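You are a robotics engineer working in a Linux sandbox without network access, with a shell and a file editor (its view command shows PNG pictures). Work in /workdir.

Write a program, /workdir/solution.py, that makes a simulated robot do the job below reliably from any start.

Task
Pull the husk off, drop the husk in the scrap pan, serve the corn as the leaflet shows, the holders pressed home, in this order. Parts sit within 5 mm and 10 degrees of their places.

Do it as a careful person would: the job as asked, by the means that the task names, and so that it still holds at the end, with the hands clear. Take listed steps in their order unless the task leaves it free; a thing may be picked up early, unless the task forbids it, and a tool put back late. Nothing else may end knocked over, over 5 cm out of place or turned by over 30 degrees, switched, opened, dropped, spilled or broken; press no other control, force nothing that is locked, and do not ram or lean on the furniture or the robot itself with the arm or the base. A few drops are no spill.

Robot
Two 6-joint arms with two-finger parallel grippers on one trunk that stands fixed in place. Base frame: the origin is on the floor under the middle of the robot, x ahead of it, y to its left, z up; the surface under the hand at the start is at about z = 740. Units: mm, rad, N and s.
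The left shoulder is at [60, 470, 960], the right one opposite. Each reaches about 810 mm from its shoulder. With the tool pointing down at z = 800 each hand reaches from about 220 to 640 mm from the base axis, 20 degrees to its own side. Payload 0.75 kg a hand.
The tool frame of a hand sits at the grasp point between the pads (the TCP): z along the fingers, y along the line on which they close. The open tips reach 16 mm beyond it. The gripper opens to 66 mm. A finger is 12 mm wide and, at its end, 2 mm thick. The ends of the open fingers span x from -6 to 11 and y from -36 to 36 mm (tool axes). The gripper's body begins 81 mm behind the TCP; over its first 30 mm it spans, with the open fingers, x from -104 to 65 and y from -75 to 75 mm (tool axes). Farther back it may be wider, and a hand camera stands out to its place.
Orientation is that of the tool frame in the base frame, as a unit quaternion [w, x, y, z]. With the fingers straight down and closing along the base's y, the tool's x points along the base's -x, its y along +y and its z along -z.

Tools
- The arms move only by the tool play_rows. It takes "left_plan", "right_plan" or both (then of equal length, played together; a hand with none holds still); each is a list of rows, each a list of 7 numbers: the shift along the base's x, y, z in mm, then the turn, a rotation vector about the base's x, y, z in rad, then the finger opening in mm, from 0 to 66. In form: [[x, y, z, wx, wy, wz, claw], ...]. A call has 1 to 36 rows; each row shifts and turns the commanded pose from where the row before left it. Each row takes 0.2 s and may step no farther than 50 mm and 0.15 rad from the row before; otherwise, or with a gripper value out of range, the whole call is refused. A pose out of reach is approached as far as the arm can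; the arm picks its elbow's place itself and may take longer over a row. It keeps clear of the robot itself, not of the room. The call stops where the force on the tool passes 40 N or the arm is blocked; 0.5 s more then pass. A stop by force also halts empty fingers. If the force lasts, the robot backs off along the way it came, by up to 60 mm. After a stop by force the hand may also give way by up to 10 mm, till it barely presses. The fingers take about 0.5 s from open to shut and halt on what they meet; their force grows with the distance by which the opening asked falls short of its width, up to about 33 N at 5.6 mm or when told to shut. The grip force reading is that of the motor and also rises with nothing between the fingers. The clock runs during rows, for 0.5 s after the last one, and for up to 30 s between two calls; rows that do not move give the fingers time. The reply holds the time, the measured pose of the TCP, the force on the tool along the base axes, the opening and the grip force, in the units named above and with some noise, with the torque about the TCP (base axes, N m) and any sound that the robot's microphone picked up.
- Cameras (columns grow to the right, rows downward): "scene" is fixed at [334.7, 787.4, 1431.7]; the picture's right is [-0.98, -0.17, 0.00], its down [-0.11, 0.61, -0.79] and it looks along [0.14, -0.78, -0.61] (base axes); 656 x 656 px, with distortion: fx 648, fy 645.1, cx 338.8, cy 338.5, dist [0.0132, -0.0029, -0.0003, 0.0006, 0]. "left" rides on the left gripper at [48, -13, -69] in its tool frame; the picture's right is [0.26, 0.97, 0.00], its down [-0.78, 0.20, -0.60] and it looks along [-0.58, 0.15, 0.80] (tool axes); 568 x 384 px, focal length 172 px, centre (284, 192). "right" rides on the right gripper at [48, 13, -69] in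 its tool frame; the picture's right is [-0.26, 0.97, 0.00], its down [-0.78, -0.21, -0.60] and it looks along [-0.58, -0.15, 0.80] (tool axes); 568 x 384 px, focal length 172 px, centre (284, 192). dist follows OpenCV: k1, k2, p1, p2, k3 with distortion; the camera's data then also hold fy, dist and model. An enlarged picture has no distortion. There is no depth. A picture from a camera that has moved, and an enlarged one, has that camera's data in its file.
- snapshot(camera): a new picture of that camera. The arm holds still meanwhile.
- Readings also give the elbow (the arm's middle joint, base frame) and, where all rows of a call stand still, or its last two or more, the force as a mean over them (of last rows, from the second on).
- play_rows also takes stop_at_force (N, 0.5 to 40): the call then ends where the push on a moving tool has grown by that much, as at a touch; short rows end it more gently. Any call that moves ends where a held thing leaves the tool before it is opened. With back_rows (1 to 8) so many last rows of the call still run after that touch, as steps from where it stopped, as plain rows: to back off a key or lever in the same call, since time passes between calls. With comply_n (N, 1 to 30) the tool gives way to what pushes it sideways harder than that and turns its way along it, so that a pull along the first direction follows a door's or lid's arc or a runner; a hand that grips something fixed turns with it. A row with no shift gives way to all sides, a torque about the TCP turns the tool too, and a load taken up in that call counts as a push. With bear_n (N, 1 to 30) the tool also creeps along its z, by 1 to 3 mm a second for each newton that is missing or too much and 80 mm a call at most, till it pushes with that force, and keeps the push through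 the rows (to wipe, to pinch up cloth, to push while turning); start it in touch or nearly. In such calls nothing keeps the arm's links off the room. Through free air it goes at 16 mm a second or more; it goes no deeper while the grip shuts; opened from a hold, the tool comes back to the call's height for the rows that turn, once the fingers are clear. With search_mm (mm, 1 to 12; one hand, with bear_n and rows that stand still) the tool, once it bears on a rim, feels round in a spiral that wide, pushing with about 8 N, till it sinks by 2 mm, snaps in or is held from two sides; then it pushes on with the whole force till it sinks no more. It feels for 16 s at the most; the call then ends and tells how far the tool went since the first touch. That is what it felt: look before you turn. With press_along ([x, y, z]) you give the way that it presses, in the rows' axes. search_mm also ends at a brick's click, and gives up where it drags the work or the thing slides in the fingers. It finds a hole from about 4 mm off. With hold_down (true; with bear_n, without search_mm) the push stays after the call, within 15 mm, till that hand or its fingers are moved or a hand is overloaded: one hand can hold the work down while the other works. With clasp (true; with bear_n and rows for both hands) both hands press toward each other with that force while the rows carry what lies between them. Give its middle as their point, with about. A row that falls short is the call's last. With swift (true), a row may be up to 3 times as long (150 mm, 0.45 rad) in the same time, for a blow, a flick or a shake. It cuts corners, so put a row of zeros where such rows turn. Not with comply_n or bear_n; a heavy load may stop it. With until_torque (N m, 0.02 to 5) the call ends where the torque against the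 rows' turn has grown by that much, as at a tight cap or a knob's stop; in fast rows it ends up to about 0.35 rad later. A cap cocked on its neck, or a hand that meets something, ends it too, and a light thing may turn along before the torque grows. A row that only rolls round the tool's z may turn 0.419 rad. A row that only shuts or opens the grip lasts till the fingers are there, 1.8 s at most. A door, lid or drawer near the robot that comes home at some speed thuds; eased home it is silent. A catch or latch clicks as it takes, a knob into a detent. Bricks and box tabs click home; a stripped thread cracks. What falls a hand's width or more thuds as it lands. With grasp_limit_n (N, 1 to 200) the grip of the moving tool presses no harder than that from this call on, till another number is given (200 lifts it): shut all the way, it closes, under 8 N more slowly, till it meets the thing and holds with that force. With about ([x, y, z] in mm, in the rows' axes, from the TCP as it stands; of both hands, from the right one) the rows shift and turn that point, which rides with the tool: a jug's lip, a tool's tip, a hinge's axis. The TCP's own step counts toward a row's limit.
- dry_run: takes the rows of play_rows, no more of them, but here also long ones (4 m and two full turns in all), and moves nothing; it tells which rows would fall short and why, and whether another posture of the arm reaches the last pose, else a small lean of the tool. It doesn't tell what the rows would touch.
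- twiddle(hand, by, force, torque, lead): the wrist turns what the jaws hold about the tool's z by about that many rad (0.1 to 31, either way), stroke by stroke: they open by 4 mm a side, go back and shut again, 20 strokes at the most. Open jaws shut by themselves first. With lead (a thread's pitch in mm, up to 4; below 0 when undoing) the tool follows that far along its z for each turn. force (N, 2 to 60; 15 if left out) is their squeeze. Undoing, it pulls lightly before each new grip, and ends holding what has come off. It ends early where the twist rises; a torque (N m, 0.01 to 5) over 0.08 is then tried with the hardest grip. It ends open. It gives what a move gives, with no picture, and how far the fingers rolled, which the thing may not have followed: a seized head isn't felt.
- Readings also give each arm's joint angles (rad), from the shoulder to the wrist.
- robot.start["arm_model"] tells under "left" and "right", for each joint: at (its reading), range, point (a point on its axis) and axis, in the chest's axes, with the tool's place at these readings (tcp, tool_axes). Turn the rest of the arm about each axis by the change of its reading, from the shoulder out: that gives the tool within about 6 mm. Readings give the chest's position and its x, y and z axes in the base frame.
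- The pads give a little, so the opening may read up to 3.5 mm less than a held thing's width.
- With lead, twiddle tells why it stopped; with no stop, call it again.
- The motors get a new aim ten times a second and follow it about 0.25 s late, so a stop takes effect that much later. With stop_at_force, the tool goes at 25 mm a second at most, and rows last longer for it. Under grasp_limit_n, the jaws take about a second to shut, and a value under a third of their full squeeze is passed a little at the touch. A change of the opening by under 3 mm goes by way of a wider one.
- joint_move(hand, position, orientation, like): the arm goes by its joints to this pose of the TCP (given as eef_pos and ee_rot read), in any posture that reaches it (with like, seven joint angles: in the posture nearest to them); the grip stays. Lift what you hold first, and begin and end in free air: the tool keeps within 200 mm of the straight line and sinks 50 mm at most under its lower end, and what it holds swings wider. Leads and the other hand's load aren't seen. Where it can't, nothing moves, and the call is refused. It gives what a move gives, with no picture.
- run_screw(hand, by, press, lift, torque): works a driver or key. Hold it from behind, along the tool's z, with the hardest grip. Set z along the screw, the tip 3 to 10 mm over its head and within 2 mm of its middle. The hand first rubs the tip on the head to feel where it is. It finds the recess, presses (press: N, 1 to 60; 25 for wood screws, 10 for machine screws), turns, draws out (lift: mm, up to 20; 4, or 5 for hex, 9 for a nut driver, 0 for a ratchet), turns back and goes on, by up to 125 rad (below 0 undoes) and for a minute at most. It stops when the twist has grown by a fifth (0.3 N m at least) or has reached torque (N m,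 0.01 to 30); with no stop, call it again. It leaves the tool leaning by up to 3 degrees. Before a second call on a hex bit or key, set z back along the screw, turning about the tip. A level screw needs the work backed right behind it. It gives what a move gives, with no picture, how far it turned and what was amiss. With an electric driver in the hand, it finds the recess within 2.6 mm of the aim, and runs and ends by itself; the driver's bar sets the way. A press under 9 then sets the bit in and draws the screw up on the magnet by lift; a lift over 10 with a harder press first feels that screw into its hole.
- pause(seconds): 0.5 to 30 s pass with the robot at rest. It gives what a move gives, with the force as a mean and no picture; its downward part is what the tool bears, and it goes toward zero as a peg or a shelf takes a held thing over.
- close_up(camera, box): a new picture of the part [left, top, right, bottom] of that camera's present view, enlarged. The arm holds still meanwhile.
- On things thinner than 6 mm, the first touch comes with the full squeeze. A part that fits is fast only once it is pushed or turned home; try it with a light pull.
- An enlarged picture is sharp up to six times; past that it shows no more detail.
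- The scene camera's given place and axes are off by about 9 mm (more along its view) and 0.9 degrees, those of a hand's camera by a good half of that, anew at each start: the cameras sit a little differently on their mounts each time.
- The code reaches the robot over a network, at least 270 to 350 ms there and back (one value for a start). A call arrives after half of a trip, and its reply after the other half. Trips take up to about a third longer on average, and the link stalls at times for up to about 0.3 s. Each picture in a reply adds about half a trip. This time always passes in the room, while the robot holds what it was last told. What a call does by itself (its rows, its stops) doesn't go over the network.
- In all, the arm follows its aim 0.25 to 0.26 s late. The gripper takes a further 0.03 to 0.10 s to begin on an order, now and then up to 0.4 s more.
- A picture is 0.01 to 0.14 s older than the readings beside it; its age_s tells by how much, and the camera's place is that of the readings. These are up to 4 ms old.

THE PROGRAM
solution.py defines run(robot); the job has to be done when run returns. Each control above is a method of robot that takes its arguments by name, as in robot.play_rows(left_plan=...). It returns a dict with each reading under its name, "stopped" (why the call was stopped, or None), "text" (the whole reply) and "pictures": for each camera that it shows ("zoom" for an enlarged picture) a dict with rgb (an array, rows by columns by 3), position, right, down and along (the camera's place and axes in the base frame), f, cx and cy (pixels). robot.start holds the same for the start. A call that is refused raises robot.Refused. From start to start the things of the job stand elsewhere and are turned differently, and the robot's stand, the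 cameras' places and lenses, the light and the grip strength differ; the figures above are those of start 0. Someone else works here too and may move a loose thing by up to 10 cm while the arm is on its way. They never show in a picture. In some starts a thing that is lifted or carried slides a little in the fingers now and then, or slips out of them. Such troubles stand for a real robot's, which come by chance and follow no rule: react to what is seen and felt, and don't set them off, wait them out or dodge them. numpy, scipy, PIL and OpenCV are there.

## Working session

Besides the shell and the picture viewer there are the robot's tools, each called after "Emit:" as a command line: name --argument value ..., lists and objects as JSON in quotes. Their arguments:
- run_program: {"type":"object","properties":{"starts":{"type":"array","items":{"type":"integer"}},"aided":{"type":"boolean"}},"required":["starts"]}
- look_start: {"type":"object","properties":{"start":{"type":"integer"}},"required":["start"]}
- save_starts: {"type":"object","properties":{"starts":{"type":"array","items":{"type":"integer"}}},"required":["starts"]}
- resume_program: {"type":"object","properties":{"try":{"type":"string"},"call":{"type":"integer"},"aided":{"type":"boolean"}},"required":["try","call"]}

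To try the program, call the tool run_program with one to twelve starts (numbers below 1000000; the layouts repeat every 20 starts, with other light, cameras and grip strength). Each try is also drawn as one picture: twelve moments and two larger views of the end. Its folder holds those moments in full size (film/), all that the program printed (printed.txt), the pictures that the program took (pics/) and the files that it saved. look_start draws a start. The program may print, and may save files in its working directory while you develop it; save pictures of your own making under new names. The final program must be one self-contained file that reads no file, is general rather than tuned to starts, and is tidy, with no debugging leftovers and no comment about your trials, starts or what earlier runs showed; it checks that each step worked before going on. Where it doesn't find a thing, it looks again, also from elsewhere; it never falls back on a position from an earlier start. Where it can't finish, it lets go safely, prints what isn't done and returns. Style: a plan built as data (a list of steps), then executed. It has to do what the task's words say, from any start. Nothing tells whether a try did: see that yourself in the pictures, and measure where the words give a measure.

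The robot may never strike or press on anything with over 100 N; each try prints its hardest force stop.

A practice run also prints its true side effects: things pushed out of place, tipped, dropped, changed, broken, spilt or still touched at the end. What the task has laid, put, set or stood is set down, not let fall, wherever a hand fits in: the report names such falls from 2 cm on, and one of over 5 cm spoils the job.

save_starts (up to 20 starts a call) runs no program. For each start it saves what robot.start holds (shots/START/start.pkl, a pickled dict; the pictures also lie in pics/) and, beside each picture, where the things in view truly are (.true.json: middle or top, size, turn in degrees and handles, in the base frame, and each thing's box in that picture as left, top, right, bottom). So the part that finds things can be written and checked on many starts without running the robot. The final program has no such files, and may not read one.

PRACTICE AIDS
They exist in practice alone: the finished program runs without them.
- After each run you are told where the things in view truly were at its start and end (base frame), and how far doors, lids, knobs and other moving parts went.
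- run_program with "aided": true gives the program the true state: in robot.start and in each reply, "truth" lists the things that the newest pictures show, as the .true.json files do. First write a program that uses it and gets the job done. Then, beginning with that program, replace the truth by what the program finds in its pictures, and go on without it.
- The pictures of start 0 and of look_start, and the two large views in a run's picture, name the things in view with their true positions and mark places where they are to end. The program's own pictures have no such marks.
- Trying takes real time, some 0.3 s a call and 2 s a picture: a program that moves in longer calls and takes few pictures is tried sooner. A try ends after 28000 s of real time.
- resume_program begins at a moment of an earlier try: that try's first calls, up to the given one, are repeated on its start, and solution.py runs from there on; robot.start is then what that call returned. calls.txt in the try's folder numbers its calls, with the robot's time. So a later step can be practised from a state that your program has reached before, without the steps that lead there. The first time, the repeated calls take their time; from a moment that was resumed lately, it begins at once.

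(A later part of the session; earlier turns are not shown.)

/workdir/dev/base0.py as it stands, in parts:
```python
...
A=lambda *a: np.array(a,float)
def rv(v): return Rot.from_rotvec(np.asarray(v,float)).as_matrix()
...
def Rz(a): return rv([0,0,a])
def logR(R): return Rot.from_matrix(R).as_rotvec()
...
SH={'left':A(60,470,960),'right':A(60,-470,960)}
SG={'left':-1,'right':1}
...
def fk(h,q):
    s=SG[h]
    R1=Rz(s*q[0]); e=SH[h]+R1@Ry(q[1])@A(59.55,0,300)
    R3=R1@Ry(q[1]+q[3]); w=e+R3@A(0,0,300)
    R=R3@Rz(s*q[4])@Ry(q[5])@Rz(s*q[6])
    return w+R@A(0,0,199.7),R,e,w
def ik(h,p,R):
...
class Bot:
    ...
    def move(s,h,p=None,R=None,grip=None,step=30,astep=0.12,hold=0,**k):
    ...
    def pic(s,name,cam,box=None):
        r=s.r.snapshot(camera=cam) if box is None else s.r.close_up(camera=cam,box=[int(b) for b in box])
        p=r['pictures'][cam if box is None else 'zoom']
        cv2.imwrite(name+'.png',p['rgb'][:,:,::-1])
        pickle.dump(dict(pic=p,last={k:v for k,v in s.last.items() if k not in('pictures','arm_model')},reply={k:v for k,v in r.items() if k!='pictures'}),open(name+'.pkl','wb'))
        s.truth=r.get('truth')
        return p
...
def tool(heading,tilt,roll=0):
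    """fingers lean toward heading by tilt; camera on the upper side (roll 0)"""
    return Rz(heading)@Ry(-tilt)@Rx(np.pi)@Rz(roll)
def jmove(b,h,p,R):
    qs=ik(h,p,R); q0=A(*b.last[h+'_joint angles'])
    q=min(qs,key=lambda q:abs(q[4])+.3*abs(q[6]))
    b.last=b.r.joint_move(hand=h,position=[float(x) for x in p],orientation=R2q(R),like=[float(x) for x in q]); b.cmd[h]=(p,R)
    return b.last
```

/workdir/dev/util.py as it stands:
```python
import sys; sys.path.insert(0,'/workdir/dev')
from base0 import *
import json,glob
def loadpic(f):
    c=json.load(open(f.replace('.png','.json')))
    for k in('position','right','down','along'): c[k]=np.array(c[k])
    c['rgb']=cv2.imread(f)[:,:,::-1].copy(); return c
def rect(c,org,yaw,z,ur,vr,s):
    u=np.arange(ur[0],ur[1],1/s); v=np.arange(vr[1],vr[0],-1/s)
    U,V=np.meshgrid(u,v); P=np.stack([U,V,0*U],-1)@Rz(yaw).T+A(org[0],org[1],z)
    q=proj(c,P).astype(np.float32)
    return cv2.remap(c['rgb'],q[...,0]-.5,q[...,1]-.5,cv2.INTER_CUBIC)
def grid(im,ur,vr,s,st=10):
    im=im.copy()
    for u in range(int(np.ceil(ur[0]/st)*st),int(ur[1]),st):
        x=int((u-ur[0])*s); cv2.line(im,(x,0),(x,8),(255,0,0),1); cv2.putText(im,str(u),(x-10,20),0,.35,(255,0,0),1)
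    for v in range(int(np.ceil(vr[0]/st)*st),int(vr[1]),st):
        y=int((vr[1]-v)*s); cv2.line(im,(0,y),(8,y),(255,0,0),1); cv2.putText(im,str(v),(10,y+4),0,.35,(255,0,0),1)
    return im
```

View /workdir/dev/m1.png

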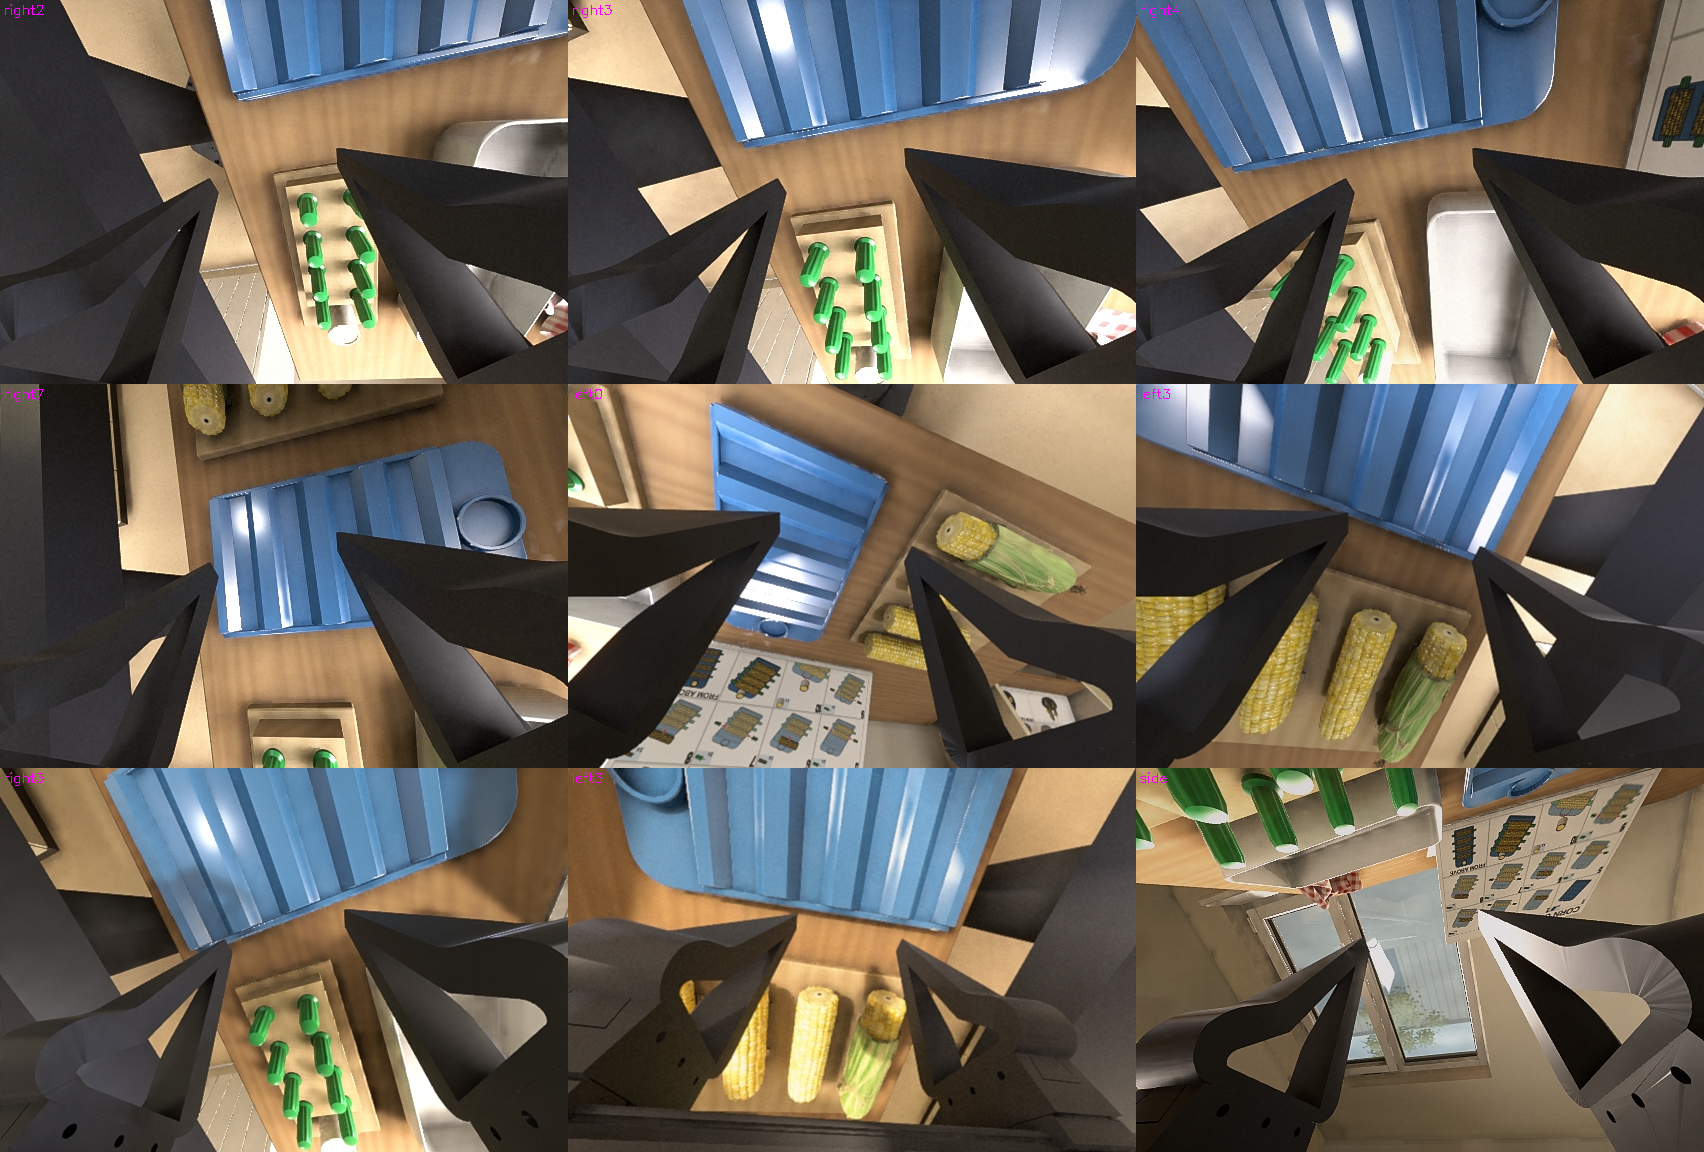

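```bash
cd /workdir/dev; cat > fit0.py <<'E'
from util import *
from scipy.optimize import least_squares
class View:
    def __init__(s,pic):
        s.rgb=np.ascontiguousarray(pic['rgb']); s.f=pic['f']; s.c=A(pic['cx'],pic['cy'])
        M=np.stack([pic['right'],pic['down'],pic['along']],1); U,_,V=np.linalg.svd(M); s.R=U@V; s.p=np.array(pic['position'],float)
        s.img=cv2.GaussianBlur(np.sqrt(s.rgb.astype(np.float32)/255),(0,0),0.7)
        s.h,s.w=s.rgb.shape[:2]
    def px(s,P): return s.c+s.f*P[...,:2]/np.maximum(P[...,2:],1e-3)
    def ray(s,uv): uv=np.asarray(uv,float); return np.concatenate([(uv-s.c)/s.f,np.ones(uv.shape[:-1]+(1,))],-1)
    def at(s,im,uv):
        q=(uv-.5).astype(np.float32); sh=q.shape[:-1]; q=q.reshape(sh[0],-1,2)
        o=cv2.remap(im,q[...,0],q[...,1],cv2.INTER_LINEAR,borderMode=cv2.BORDER_REPLICATE); return o.reshape(sh+im.shape[2:])
    def inside(s,uv,m=2): return (uv[...,0]>m)&(uv[...,0]<s.w-m)&(uv[...,1]>m)&(uv[...,1]<s.h-m)
def blue(im):
    return (im[...,2]-im[...,0])/(im.sum(-1)+.3)
def seg(a,b,st=4,pad=1.5):
    a,b=A(*a),A(*b); L=np.linalg.norm(b-a); n=max(2,int(L/st)); t=np.linspace(pad/L,1-pad/L,n)[:,None]
    return np.hstack([a+(b-a)*t,np.tile((b-a)/L,(n,1))])
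def search(v,P,T,rng,resp):
    uv=v.px(P); t=v.px(P+T*.5)-uv; t/=np.linalg.norm(t,axis=1,keepdims=True)+1e-9; n=np.stack([-t[:,1],t[:,0]],1)
    K=int(np.ceil(np.max(rng)))+2; k=np.arange(-K,K+1)
    pts=uv[:,None]+n[:,None]*k[None,:,None]
    pr=sum(v.at(v.img,pts+t[:,None]*o) for o in(-1.5,0,1.5))/3
    g=resp(pr)*v.inside(pts[:,1:-1])
    kk=k[1:-1]; rng=np.broadcast_to(rng,len(P))[:,None]
    pk=np.zeros_like(g,bool); pk[:,1:-1]=(g[:,1:-1]>=g[:,:-2])&(g[:,1:-1]>g[:,2:])
    sc=np.sqrt(np.maximum(g,0))*pk*np.exp(-.5*(kk/(.6*rng))**2)*(np.abs(kk)<=rng)
    i=np.clip(sc.argmax(1),1,len(kk)-2); r=np.arange(len(P))
    a,b,c=g[r,i-1],g[r,i],g[r,i+1]; d=kk[i]+np.clip(.5*(a-c)/np.minimum(a-2*b+c,-1e-9),-.5,.5)
    return uv+n*d[:,None],n,b*(sc[r,i]>0)
def resp_srv(pr):
    g=np.linalg.norm(pr[:,2:]-pr[:,:-2],axis=-1); b=blue(pr); L=pr.mean(-1)
    P=lambda x:np.pad(x,((0,0),(1,1)),'edge')
    bb=P(b); LL=P(L)
    b0,b1=bb[:,:-4],bb[:,4:]; l0,l1=LL[:,:-4],LL[:,4:]
    ok=(np.maximum(b0,b1)>.05)&~((l0<.5)&(np.abs(b0)<.035))&~((l1<.5)&(np.abs(b1)<.035))
    return g*ok
G0=dict(g0=-127,pitch=65,top=22,fl=11,fz=7,hl=85,lz=11.5,lo=91,u0=-162,u1=103,rc=134,ri=24,ro=27.7,rz=15,pw=92,pe=160)
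def height(g,u,v):
    i=np.clip(np.round((u-g['g0'])/g['pitch']),0,3); d=np.abs(u-g['g0']-i*g['pitch'])
    rib=np.clip(g['fz']+(d-g['fl'])/(g['top']-g['fl'])*(18-g['fz']),g['fz'],18)
    inu=(u>g['u0'])&(u<g['u1']); av=np.abs(v)
    h=np.where((av<g['pw'])&(u>g['u0'])&(u<g['pe']),g['fz'],0.)
    h=np.where(inu&(av<g['lo']),g['lz'],h); h=np.where(inu&(av<g['hl']),rib,h)
    r=np.hypot(u-g['rc'],v); return np.where((r>g['ri'])&(r<g['ro']),g['rz'],h)
def srv_edges(g):
    E=[];hl=g['hl']
    def S(a,b,n): 
        a,b=A(*a),A(*b); t=((np.arange(n)+.5)/n)[:,None]; E.append(np.hstack([a+(b-a)*t,np.tile((b-a)/np.linalg.norm(b-a),(n,1))]))
    tops=[g['u0']]
    for i in range(4):
        c=g['g0']+i*g['pitch']; tops+=[c-g['top'],c+g['top']]
        for s in(-1,1):
            S((c+s*g['fl'],-hl+4,g['fz']),(c+s*g['fl'],hl-4,g['fz']),24)
            for e in(-1,1):
                f=(g['lz']-g['fz'])/(18-g['fz'])
                S((c+s*g['top'],e*hl,18),(c+s*(g['fl']+f*(g['top']-g['fl'])),e*hl,g['lz']),2)
            S((c-g['fl'],s*hl,g['lz']),(c+g['fl'],s*hl,g['lz']),5)
    tops+=[g['u1']]
    for u in tops: S((u,-hl+2,18),(u,hl-2,18),24)
    for s in(-1,1):
        for a,b in zip(tops[::2],tops[1::2]): S((a+1,s*hl,18),(b-1,s*hl,18),5)
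        S((g['u0']+6,s*g['lo'],g['lz']),(g['u1']-2,s*g['lo'],g['lz']),40)
        S((g['u0']+14,s*g['pw'],0.5),(g['pe']-32,s*g['pw'],0.5),40)
        S((g['u1']+3,s*g['pw'],g['fz']),(g['pe']-32,s*g['pw'],g['fz']),5)
        S((g['pe'],s*30,g['fz']),(g['pe'],s*60,g['fz']),6)
    a=np.arange(24)*np.pi/12
    for r in('ri','ro'): E.append(np.stack([g['rc']+g[r]*np.cos(a),g[r]*np.sin(a),0*a+g['rz'],-np.sin(a),np.cos(a),0*a],1))
    return np.vstack(E)
def srv_visible(g,E,eye):
    d=eye-E[:,:3]; d/=np.linalg.norm(d,axis=1,keepdims=True)
    Q=E[:,None,:3]+d[:,None]*np.arange(1.5,30,1.5)[None,:,None]
    return np.all(Q[...,2]>height(g,Q[...,0],Q[...,1])-.01,1)
def pert(R,p,x): return rv(x[3:6])@R,p+x[:3]
def gn(res,x,it=3,eps=1e-4):
    for _ in range(it):
        r=res(x); J=np.stack([(res(x+eps*e)-r)/eps for e in np.eye(len(x))],1); x=x-np.linalg.lstsq(J,r,rcond=None)[0]
    return x
def coarse(v,R,p,sig):
    b=blue(v.img); m=cv2.morphologyEx((b>.06).astype(np.uint8),cv2.MORPH_OPEN,np.ones((3,3)))
    warm=cv2.dilate((b<-.04).astype(np.uint8),np.ones((5,5)))
    n,lab,st,_=cv2.connectedComponentsWithStats(m); m=np.isin(lab,1+np.where(st[1:,4]>300)[0]).astype(np.uint8)
    y,x=np.where((m-cv2.erode(m,np.ones((3,3))))&warm); uv=np.stack([x,y],1)[::2]+.5; d=v.ray(uv)
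    def res(x):
        R2,p2=pert(R,p,x*sig); w=d@R2.T; Q=p2+w*((8-p2[2])/np.minimum(w[:,2],-.05))[:,None]
        rad=np.where(Q[:,0]>0,30,5); q=np.abs(Q[:,:2]+[1,0])-[161,92]+rad[:,None]
        return np.r_[(np.linalg.norm(np.maximum(q,0),axis=1)+np.minimum(q.max(1),0)-rad)/3,x*3]
    x=np.zeros(6)
    for fs in(6,2,1): x=least_squares(res,x,loss='cauchy',f_scale=fs).x
    return pert(R,p,x*sig)
def fine(v,R,p,g=G0,sched=(5,3,2,1.2),sig=A(10,10,10,.06,.06,.06)):
    E=srv_edges(g); x=np.zeros(6)
    for mm in sched:
        R2,p2=pert(R,p,x*sig); P=(E[:,:3]-p2)@R2
        ok=srv_visible(g,E,p2)&(P[:,2]>20)&v.inside(v.px(P),3); idx=np.where(ok)[0]; e=E[idx]; P=P[ok]
        rng=np.clip(mm*v.f/P[:,2],2,30); q,n,st=search(v,P,e[:,3:]@R2,rng,resp_srv)
        w0=np.clip((st-.015)/.05,0,1)
        def r0(x):
            R2,p2=pert(R,p,x*sig); return ((v.px((e[:,:3]-p2)@R2)-q)*n).sum(1)
        for k in range(3):
            r=r0(x); w=np.sqrt(w0/(1+(r/(.3*rng))**2)**2)
            x=gn(lambda x:np.r_[w*r0(x),x],x,1)
    r=r0(x); good=(w0>.3)&(np.abs(r)<.5*rng)
    return pert(R,p,x*sig),dict(idx=idx[good],q=q[good],n=n[good],score=(w0*np.exp(-.5*(r/(.35*rng))**2)).sum(),N=len(idx),rms=r[good].std())
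def draw(v,R,p,g=G0,info=None,s=1):
    im=cv2.resize(v.rgb,None,fx=s,fy=s,interpolation=cv2.INTER_CUBIC); E=srv_edges(g); P=(E[:,:3]-p)@R; ok=srv_visible(g,E,p)&(P[:,2]>10)
    for i in np.where(ok)[0]:
        u=v.px(P[i])*s
        if abs(u).max()<3000: cv2.circle(im,(int(u[0]),int(u[1])),1,(0,255,0) if info and i in info['idx'] else (255,0,0),-1)
    return im
E
cat > t1.py <<'E'
from fit0 import *
np.set_printoptions(precision=1,suppress=True,linewidth=200)
S={0:(456,-31,3),1:(455,10,-4),2:(433,5,2)}
obs=[];ims=[]
for st in S:
    Rs=Rz(S[st][2]*D); ps=A(*S[st][:2],740)
    for h in('right','left'):
        for k in range(8):
            d=pickle.load(open(f'../runs/005_start{st}/{h}{k}.pkl','rb')); v=View(d['pic'])
            R,p=Rs.T@v.R,Rs.T@(v.p-ps)
            R1,p1=coarse(v,R,p,A(12,12,12,.06,.06,.06))
            best=max((fine(v,R1,p1+A(du,0,0)) for du in(-8,0,8)),key=lambda a:a[1]['score'])
            (R2,p2),info=best
            obs.append(dict(st=st,h=h,k=k,v=v,R=R2,p=p2,info=info,last=d['last'],R0=R,p0=p,Rs=Rs,ps=ps))
            print(st,h[0],k,'dp',Rs@(p2-p),'dr',Rs@logR(R2@R.T)/D,int(info['score']),info['N'],'%.2f'%info['rms'])
            if k in(0,3,7): ims.append(draw(v,R2,p2,info=info))
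pickle.dump(obs,open('obs1.pkl','wb'))
cv2.imwrite('m1.png',np.vstack([np.hstack(ims[i:i+3]) for i in(0,9,15)])[:,:,::-1])
E
time python3 t1.py
```

```text
0 r 0 dp [-4.8  2.1  4. ] dr [ 0.4 -1.  -0.6] 375 673 0.40
0 r 1 dp [-3.9  4.7  3.3] dr [-0.3 -1.4 -0.8] 336 556 0.40
0 r 2 dp [11.8 -2.3  6.2] dr [ 0.6  3.4 -1. ] 164 354 0.41
0 r 3 dp [-1.7 -1.2  5. ] dr [ 0.4 -0.5 -0.6] 295 493 0.42
0 r 4 dp [ 3.  -5.1 -2.4] dr [ 1.   1.3 -1.4] 212 576 0.52
0 r 5 dp [-1.5 -1.5  5. ] dr [ 0.6 -0.4 -0.7] 281 469 0.43
0 r 6 dp [-0.8  0.7  5.3] dr [ 0.2  0.2 -0.8] 189 360 0.35
0 r 7 dp [-0.8 -2.   4.7] dr [-0.3 -0.3 -1. ] 369 704 0.37
0 l 0 dp [-0.1 -2.2  3.5] dr [ 0.6 -0.9 -1.9] 236 716 0.47
0 l 1 dp [-5.2 -8.2  5.2] dr [ 2.3 -2.2 -1.4] 253 517 0.45
0 l 2 dp [ 0.9 -0.4  6. ] dr [ 0.7 -0.2 -0.6] 88 236 0.52
0 l 3 dp [-1.4 -5.5  3.4] dr [ 0.7 -1.3 -0.9] 121 333 0.49
0 l 4 dp [ -0.5  -0.5 -14.9] dr [ 1.6  1.5 -1.6] 114 339 0.50
0 l 5 dp [ 0.9  5.3 -5.2] dr [-1.7  0.3 -0.4] 125 301 0.48
0 l 6 dp [4.  4.  3.9] dr [-1.   1.  -0.9] 97 254 0.53
0 l 7 dp [-2.9 -2.2  3.3] dr [ 1.3 -1.1 -2.3] 324 703 0.47
1 r 0 dp [-0.8  5.  -9.5] dr [-1.7 -0.9  0.2] 282 672 0.39
1 r 1 dp [ 0.5  7.9 -8.8] dr [-2.3 -0.7 -0.1] 263 512 0.39
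1 r 2 dp [ 2.7 -4.1 -7.4] dr [-0.2  0.3  0.7] 145 256 0.49
1 r 3 dp [  2.2  -3.5 -10.1] dr [-0.1 -0.2  0.4] 219 345 0.47
1 r 4 dp [  -6.3   -4.1 -130.7] dr [ 1.1 24.4 -0.3] 65 190 0.65
1 r 5 dp [  2.2  -3.  -10.4] dr [-0.3 -0.2  0.5] 199 326 0.47
1 r 6 dp [-0.   0.9 -9.4] dr [-1.5 -0.6  0.2] 158 265 0.51
1 r 7 dp [ 1.3  4.3 -8.7] dr [-0.9 -0.3  0.9] 386 703 0.39
1 l 0 dp [ 9.5  9.6 -1.3] dr [0.6 2.7 2.3] 337 676 0.40
1 l 1 dp [11.1  8.5  0. ] dr [0.2 2.8 1.9] 273 536 0.45
1 l 2 dp [-2.9  6.4 -2.7] dr [1.5 2.1 2.4] 166 279 0.44
1 l 3 dp [ 1.5 13.  -4.2] dr [-0.8  3.2  2.4] 258 364 0.39
1 l 4 dp [ 3.3 12.1 -4. ] dr [-1.1  3.4  1.8] 322 501 0.44
1 l 5 dp [ 1.5 12.9 -4.4] dr [-0.9  3.2  2.5] 249 352 0.38
1 l 6 dp [-12.8  11.6  -2.1] dr [ 0.4 -1.8  1.9] 117 270 0.54
1 l 7 dp [ 8.   1.3 -6.4] dr [0.3 4.7 0.9] 297 701 0.43
2 r 0 dp [-5.1  2.3  2.5] dr [ 3.3  0.7 -3.3] 382 701 0.43
2 r 1 dp [-3.   3.5  4.1] dr [ 2.7  0.4 -2.9] 316 502 0.44
2 r 2 dp [ 8.3 -4.5  5.6] dr [ 3.   2.4 -4.4] 203 347 0.42
2 r 3 dp [ 5.4 -3.9  4.6] dr [ 2.7  1.4 -4.1] 246 420 0.44
2 r 4 dp [ 4.8 -7.2  1.7] dr [ 3.4  1.3 -4. ] 272 561 0.49
2 r 5 dp [ 3.4 -6.7  5.7] dr [ 3.3  0.7 -4.5] 263 400 0.42
2 r 6 dp [ 6.  -3.2  5.5] dr [ 2.8  2.  -4.6] 219 323 0.41
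2 r 7 dp [ 5.2 -7.1  6.3] dr [ 1.7  0.6 -5.2] 406 704 0.37
2 l 0 dp [-5.1  8.8 15.3] dr [ 1.9  0.7 -2.7] 381 702 0.50
2 l 1 dp [-3.6  5.7 16.8] dr [ 2.1  1.3 -2.6] 319 509 0.44
2 l 2 dp [ 5.7 10.8  4.8] dr [-3.2  2.6 -1.8] 120 342 0.48
2 l 3 dp [7.7 9.4 1.7] dr [-1.7  4.  -1.6] 139 389 0.51
2 l 4 dp [10.4 -1.5  2.4] dr [ 1.7 -0.4 -3.4] 173 446 0.36
2 l 5 dp [ 9.3 -2.6  4.4] dr [ 1.6  4.2 -2.1] 125 372 0.52
2 l 6 dp [10.6  4.3 10.6] dr [-0.4  3.8 -2.8] 168 328 0.44
2 l 7 dp [ 2.2  3.9 16.7] dr [ 0.3  0.3 -3.9] 385 704 0.44
real	0m3.793s
user	0m3.180s
sys	0m0.583s
```

View /workdir/dev/m1.png

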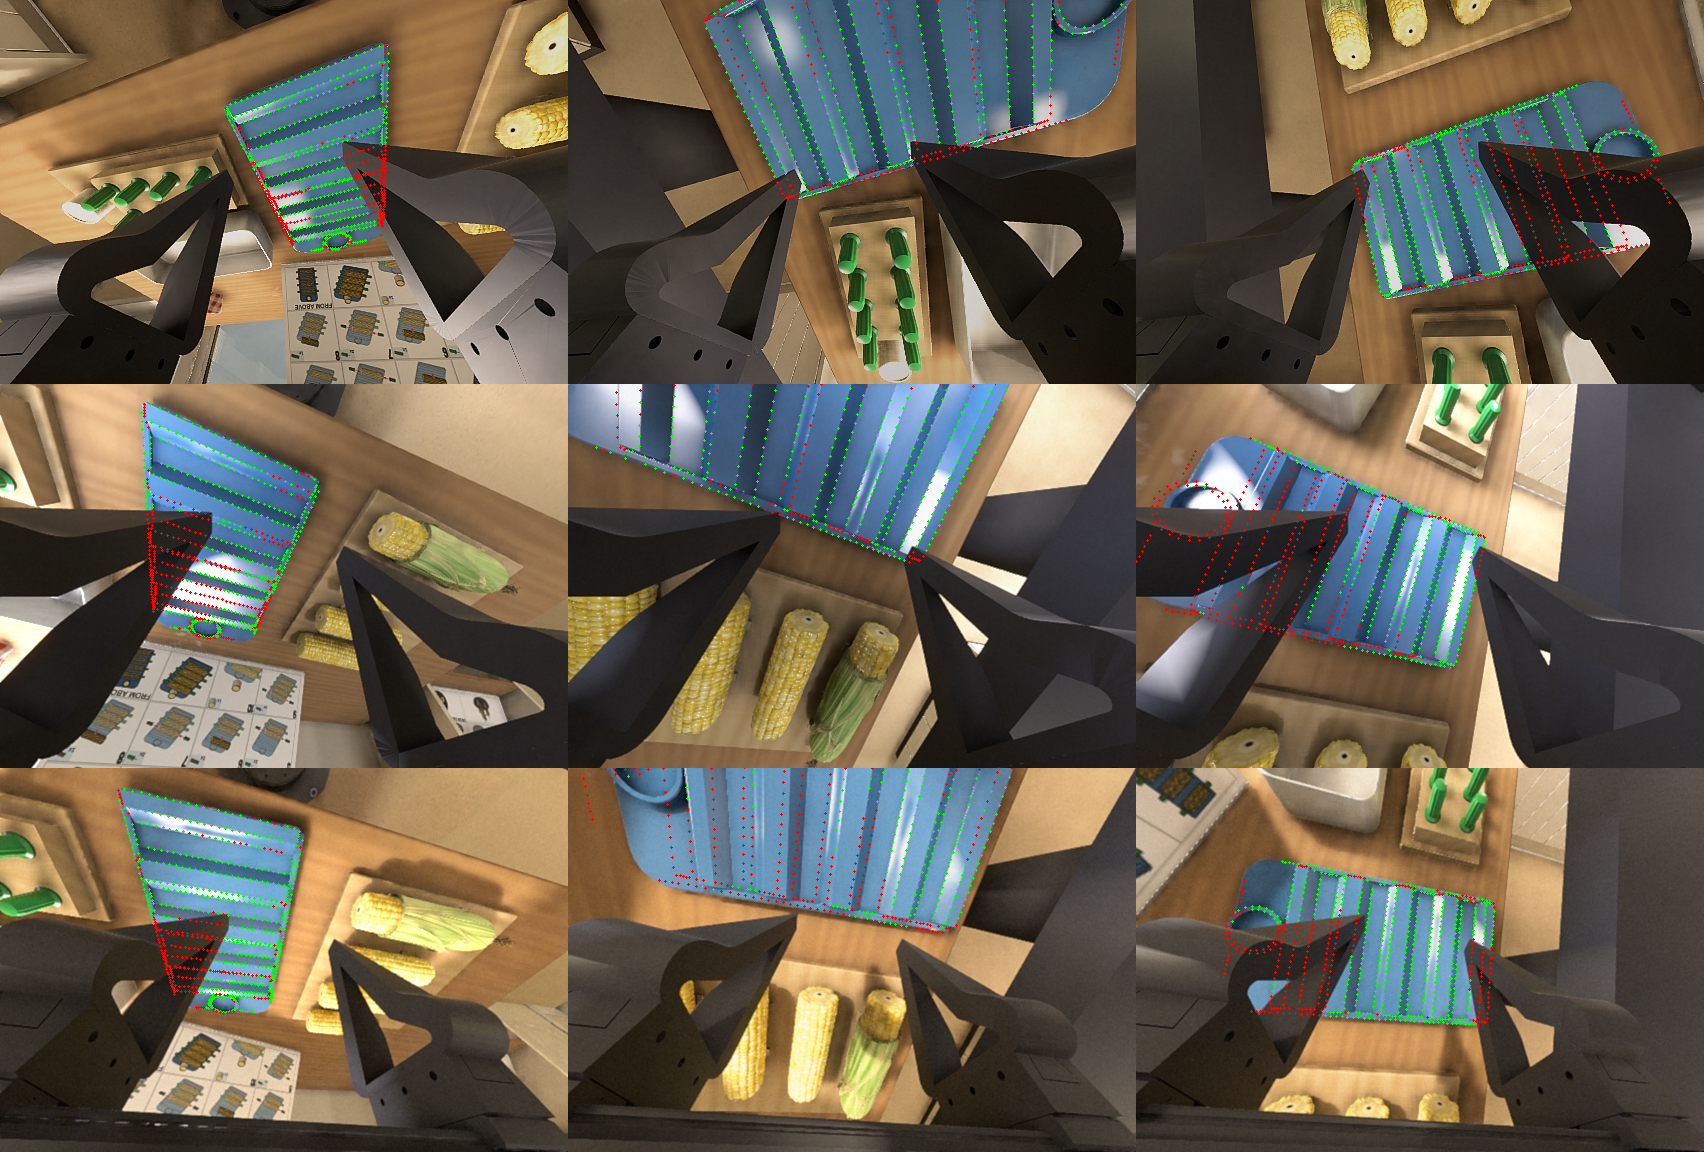

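```bash
cd /workdir/dev; cat > t2.py <<'E'
from fit0 import *
np.set_printoptions(precision=1,suppress=True,linewidth=200)
obs=pickle.load(open('obs1.pkl','rb'))
g=dict(G0)
# robust multi-start refit
rng=np.random.default_rng(0)
for o in obs:
    best=((o['R'],o['p']),o['info'])
    ref=[a for a in obs if a['st']==o['st'] and a['h']==o['h'] and a['k']==7][0]
    for t in range(25):
        R0,p0=(ref['R']@ref['R0'].T@o['R0'],o['p0']+ref['p']-ref['p0']) if t<12 else best[0]
        R,p=pert(R0,p0,rng.normal(size=6)*A(5,3,4,.015,.02,.01))
        c=fine(o['v'],R,p,g)
        if c[1]['score']>best[1]['score']: best=c
    (o['R'],o['p']),o['info']=best
keys=[k for k in g if k not in('u0',)]
for it in range(4):
    def res(x):
        gg=dict(g); 
        for k,d in zip(keys,x): gg[k]=g[k]+d
        E=srv_edges(gg); out=[x[:len(keys)]*.5,[30*(gg['rc']+gg['ro']-162)]]
        for i,o in enumerate(obs):
            R,p=pert(o['R'],o['p'],x[len(keys)+6*i:][:6]*A(1,1,1,.01,.01,.01)); f=o['info']
            out.append(((o['v'].px((E[f['idx'],:3]-p)@R)-f['q'])*f['n']).sum(1))
        return np.concatenate(out)
    x=gn(res,np.zeros(len(keys)+6*len(obs)),1)
    for k,d in zip(keys,x): g[k]=round(g[k]+d,2)
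    for i,o in enumerate(obs):
        (o['R'],o['p']),o['info']=fine(o['v'],*pert(o['R'],o['p'],x[len(keys)+6*i:][:6]*A(1,1,1,.01,.01,.01)),g,sched=(2,1.2))
    print({k:float(v) for k,v in g.items()})
pickle.dump((obs,g),open('obs2.pkl','wb'))
E
time python3 t2.py
cat > t3.py <<'E'
from fit0 import *
np.set_printoptions(precision=1,suppress=True,linewidth=200)
obs,g=pickle.load(open('obs2.pkl','rb'))
J=[0,1,3,4,5,6]
for st in range(3):
  O=[o for o in obs if o['st']==st]
  def res(x,full=False):
    out=[]
    for o in O:
        h=o['h']; y=x[3:15] if h=='right' else x[15:27]
        q=A(*o['last'][h+'_joint angles']); p0,R0,_,_=fk(h,q); q2=q.copy(); q2[J]+=y[:6]*D; p1,R1,_,_=fk(h,q2)
        v=o['v']; Rtc=R0.T@v.R; ptc=R0.T@(v.p-p0)
        Rc=R1@rv(y[9:12]*D)@Rtc; pc=p1+R1@(ptc+y[6:9])
        Rs=Rz(x[2]*D)@o['Rs']; ps=o['ps']+A(x[0],x[1],0)
        out.append(np.r_[Rs@o['p']+ps-pc,logR(Rs@o['R']@Rc.T)/D*3])
    if full: return np.array(out)/A(1,1,1,3,3,3)
    pri=np.r_[[3,3,3],np.tile([.3]*6+[.2]*3+[2]*3,2)]
    return np.r_[np.concatenate(out),x*pri]
  x=least_squares(res,np.zeros(27),loss='soft_l1').x
  print('start',st,x[:3]);print(' R off',x[3:9],'cam',x[9:12],x[12:15]);print(' L off',x[15:21],'cam',x[21:24],x[24:27])
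  r=res(x,True); print(np.hstack([r[:8],r[8:]]))
E
python3 t3.py
```

```text
{'g0': -127.06, 'pitch': 64.96, 'top': 22.27, 'fl': 10.81, 'fz': 7.74, 'hl': 85.22, 'lz': 12.11, 'lo': 91.5, 'u0': -162.0, 'u1': 103.17, 'rc': 134.15, 'ri': 23.78, 'ro': 27.85, 'rz': 14.97, 'pw': 92.04, 'pe': 160.42}
{'g0': -126.98, 'pitch': 64.94, 'top': 22.34, 'fl': 10.78, 'fz': 8.08, 'hl': 85.21, 'lz': 12.72, 'lo': 91.64, 'u0': -162.0, 'u1': 103.32, 'rc': 134.15, 'ri': 23.72, 'ro': 27.85, 'rz': 15.21, 'pw': 91.89, 'pe': 161.43}
{'g0': -126.97, 'pitch': 64.93, 'top': 22.36, 'fl': 10.77, 'fz': 8.18, 'hl': 85.15, 'lz': 12.92, 'lo': 91.65, 'u0': -162.0, 'u1': 103.35, 'rc': 134.15, 'ri': 23.7, 'ro': 27.85, 'rz': 15.27, 'pw': 91.74, 'pe': 161.8}
{'g0': -126.97, 'pitch': 64.94, 'top': 22.37, 'fl': 10.77, 'fz': 8.22, 'hl': 85.12, 'lz': 12.97, 'lo': 91.66, 'u0': -162.0, 'u1': 103.41, 'rc': 134.17, 'ri': 23.69, 'ro': 27.83, 'rz': 15.29, 'pw': 91.66, 'pe': 162.17}
start 0 [0.1 0.  0.2]
 R off [ 0.2 -0.8  0.9 -0.1 -1.   0.6] cam [ 0.8  0.5 -2.7] [ 0.2 -0.1  0. ]
 L off [ 1.1 -0.3 -0.  -2.8  0.1  0.2] cam [ 2.5 -4.5 -4.3] [ 0.1 -0.2  0. ]
[[-1.3  1.   0.9 -0.  -0.1 -0.  -1.4  0.1  0.1 -0.1 -0.1 -0.1]
 [ 0.4 -0.5  0.  -0.  -0.1 -0.   0.9 -0.3  0.9  0.2  0.2 -0.1]
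 [-1.   0.9  0.7  0.  -0.   0.1 -0.2 -5.3  2.6  1.5  0.2  0. ]
 [ 0.1  0.  -0.2  0.   0.1  0.  -0.1  0.   0.1 -0.  -0.1  0. ]
 [ 1.3 -0.9 -1.   0.   0.1  0.   2.   0.6 -1.5  0.   0.2 -0. ]
 [-0.2 -0.3 -0.4  0.1  0.  -0.  -0.2  0.6 -0.6 -0.2 -0.1  0.1]
 [-1.3 -0.3 -0.2  0.  -0.1 -0.  -1.6  0.4 -0.4 -0.4 -0.2  0. ]
 [ 0.7  0.2  0.4 -0.  -0.  -0.1  0.4 -0.6  0.3  0.2 -0.1  0.1]]
start 1 [-0.1 -0.   0.6]
 R off [ 0.2  0.1  0.  -1.3  0.6 -0.2] cam [-1.3  5.9  5.9] [ 0.2  0.1 -0. ]
 L off [-1.4  0.2 -0.2  2.6  1.8  0.8] cam [-6.8  5.   1.7] [-0.  0. -0.]
[[-0.5  0.1  0.  -0.2 -0.1 -0.1 -0.6  0.9  0.4  0.  -0.  -0. ]
 [ 1.4 -0.1  0.7  0.   0.1  0.   1.6 -0.3  0.6 -0.1 -0.  -0. ]
 [-1.6 -7.  -1.8  1.6 -0.2 -0.1  0.1 -4.8  1.8  1.6  0.2 -0. ]
 [ 0.1  0.   0.2 -0.1 -0.   0.1 -0.   0.2 -0.1 -0.  -0.1  0. ]
 [ 1.7  0.9 -0.1  0.   0.1  0.   1.6 -1.1 -0.5 -0.1  0.   0. ]
 [ 0.   0.2 -0.2 -0.1 -0.   0.1 -0.1  0.4 -0.4 -0.  -0.1 -0. ]
 [-0.3  1.   0.3 -0.5  0.1  0.1 -0.9  2.2 -0.8 -0.2 -0.1 -0.1]
 [ 0.2 -0.2  0.1  0.2  0.1 -0.1  0.  -0.3 -0.1 -0.1  0.2  0.1]]
start 2 [-0.   0.2  1. ]
 R off [-0.8 -0.8  1.3  3.1 -2.5  0.4] cam [ 2.7 -2.7 -1.5] [0.2 0.2 0. ]
 L off [-0.6  0.7 -1.4 -0.2  3.  -2.1] cam [  8.2  -0.9 -15.7] [ 0.  -0.1  0. ]
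[[-1.  -0.1  1.4  0.2 -0.3 -0.1 -0.5  0.1  1.   0.2  0.   0.1]
 [-0.2 -0.5  0.8  0.1 -0.2 -0.2  1.7  0.3  0.6 -0.1  0.  -0. ]
 [-0.3 -7.5  0.1  0.8 -0.1  0.1 -1.1  0.1 -0.3  0.2 -0.1 -0.1]
 [-0.1  2.4 -0.2  0.  -0.   0.1  0.1 -0.3 -0.1 -0.1  0.1 -0. ]
 [ 1.9 -3.9 -1.3 -0.2  0.2  0.1  0.7 -3.1  0.1  0.5 -0.3 -0.1]
 [ 0.3  2.5 -0.4 -0.   0.   0.1  0.6 -6.6 -0.1 -0.   0.1  0. ]
 [-1.2  2.3 -0.2  0.1 -0.1  0.1 -1.6  0.7 -0.5 -0.1 -0.1 -0. ]
 [ 0.4 -3.7 -0.7  0.5  0.3  0.2  1.4  0.9 -0.2 -0.1  0.3  0.2]]
real	0m22.851s
user	0m21.559s
sys	0m1.566s
```

```bash
cd /workdir; cat >> dev/base0.py <<'E'
CAM={'left':(A(48,-13,-69),np.array([[.26,.97,0],[-.78,.2,-.6],[-.58,.15,.8]]).T),'right':(A(48,13,-69),np.array([[-.26,.97,0],[-.78,-.21,-.6],[-.58,-.15,.8]]).T)}
def qrows(h,q0,q1,g):
    n=2
    while True:
        P=[fk(h,q0+(q1-q0)*t)[:2] for t in np.linspace(0,1,n)]
        rows=[[*(b[0]-a[0]),*logR(b[1]@a[1].T),g] for a,b in zip(P,P[1:])]
        if all(np.linalg.norm(r[:3])<35 and np.linalg.norm(r[3:6])<.14 for r in rows): return rows
        n+=1
E
cat > dev/e3.py <<'E'
def views(h):
    s=SG[h]; rng=np.random.default_rng(5+s); out=[]
    while len(out)<14:
        R=tool(rng.uniform(-180,180)*D,rng.uniform(0,60)*D,rng.uniform(-180,180)*D)
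        d=R@CAM[h][1]@A(0,-.4,1); d/=np.linalg.norm(d)
        if d[2]>-.6: continue
        p=A(445,0,750)-d*rng.uniform(220,290)-R@CAM[h][0]
        qs=[q for q in ik(h,p,R) if q[5]>.35 and abs(q[4])<2.3 and abs(q[6])<2.9 and q[1]<1.1 and q[3]>.5]
        if not qs or p[2]<885 or p[0]>500 or (p+R@A(-105,0,-105))[2]<890 or fk(h,qs[0])[3][2]<930: continue
        out.append(qs[0])
    return sorted(out,key=lambda q:q[6])
def run(robot):
    b=Bot(robot); t0=time.time(); log=[]; qc={}
    def rec(h,tag): log.append((h,tag,qc[h].copy(),{k:v for k,v in b.last.items() if k.startswith(h) or k=='clock'}))
    def qmove(h,q):
        rows=qrows(h,qc[h],q,b.grip[h]); qc[h]=q
        while rows: b.rows(h,rows[:36]); rows=rows[36:]
    park={h:ik(h,A(330,-SG[h]*330,1000),tool(SG[h]*90*D,20*D))[0] for h in SH}
    for h in SH:
        jmove(b,h,*fk(h,park[h])[:2]); qc[h]=park[h]; print(b.last['clock'])
    for h in SH:
        for k,q in enumerate(views(h)):
            mid=(q+qc[h])/2; p,R,_,_=fk(h,mid); m=[a for a in ik(h,A(min(p[0],420),p[1],max(p[2],960)),R) if a[5]>0]
            if m: qmove(h,m[0])
            qmove(h,q); rec(h,'pose'); b.pic(f'{h}{k}',h)
        qmove(h,park[h])
        qmove(h,ik(h,A(400,-SG[h]*10,860),tool(SG[h]*90*D,35*D))[0])
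        for g in(66,40,17):
            b.move(h,grip=g,hold=3); b.pic(f'{h}f{g}',h,[194,100,374,222])
        b.move(h,grip=66); qmove(h,park[h])
    for x,z in((330,880),(510,860)):
        q0={h:ik(h,A(x,-SG[h]*140,z),tool(SG[h]*90*D,20*D))[0] for h in SH}
        for h in SH: qmove(h,q0[h]); rec(h,'id0')
        for d in[40,3,3,-10,-10,-10,-10,-10,-3,-3,10,10,10,10,3,3,0,0]:
            pl={}
            for h in SH:
                q=qc[h]+d*1e-3*A(1,1,0,-1,1,1,1); pl[h+'_plan']=[list(map(float,r)) for r in qrows(h,qc[h],q,66)[:]]; qc[h]=q; b.cmd[h]=fk(h,q)[:2]
            b.last=robot.play_rows(**pl)
            for h in SH: rec(h,'id')
    pickle.dump(log,open('log.pkl','wb'))
E
cat dev/base0.py dev/e3.py > solution.py; python3 -c "
from solution import *
for h in SH:
    V=views(h)
    for a,q in zip([V[0]]+V,V):
        P=np.array([fk(h,a+(q-a)*t)[0] for t in np.linspace(0,1,9)])
        print(h,(q/D).round(),fk(h,q)[0].round(),P[:,0].max().round(),P[:,2].min().round())
" | awk 'NR%3==0'
```

```text
left [  32.   30.    0.   82.   32.   57. -103.] [458. 112. 905.] 458.0 904.0
left [ 41.  24.   0.  95.  28.  39. -18.] [414.  87. 891.] 414.0 891.0
left [53. 26.  0. 86. -4. 48. 21.] [388.  48. 906.] 476.0 899.0
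left [55. 34.  0. 74. -6. 54. 89.] [401.  23. 893.] 446.0 893.0
right [  51.   28.    0.   84.   -2.   44. -165.] [410. -42. 898.] 410.0 898.0
right [ 38.  36.   0.  65.  19.  69. -93.] [462. -83. 922.] 462.0 890.0
right [ 38.  37.   0.  68.  21.  65. -85.] [458. -75. 900.] 467.0 900.0
right [45. 55.  0. 29.  9. 94. -6.] [450. -33. 918.] 450.0 918.0
right [ 62.  48.   0.  39. -15.  91.  34.] [372.  11. 941.] 387.0 929.0
```

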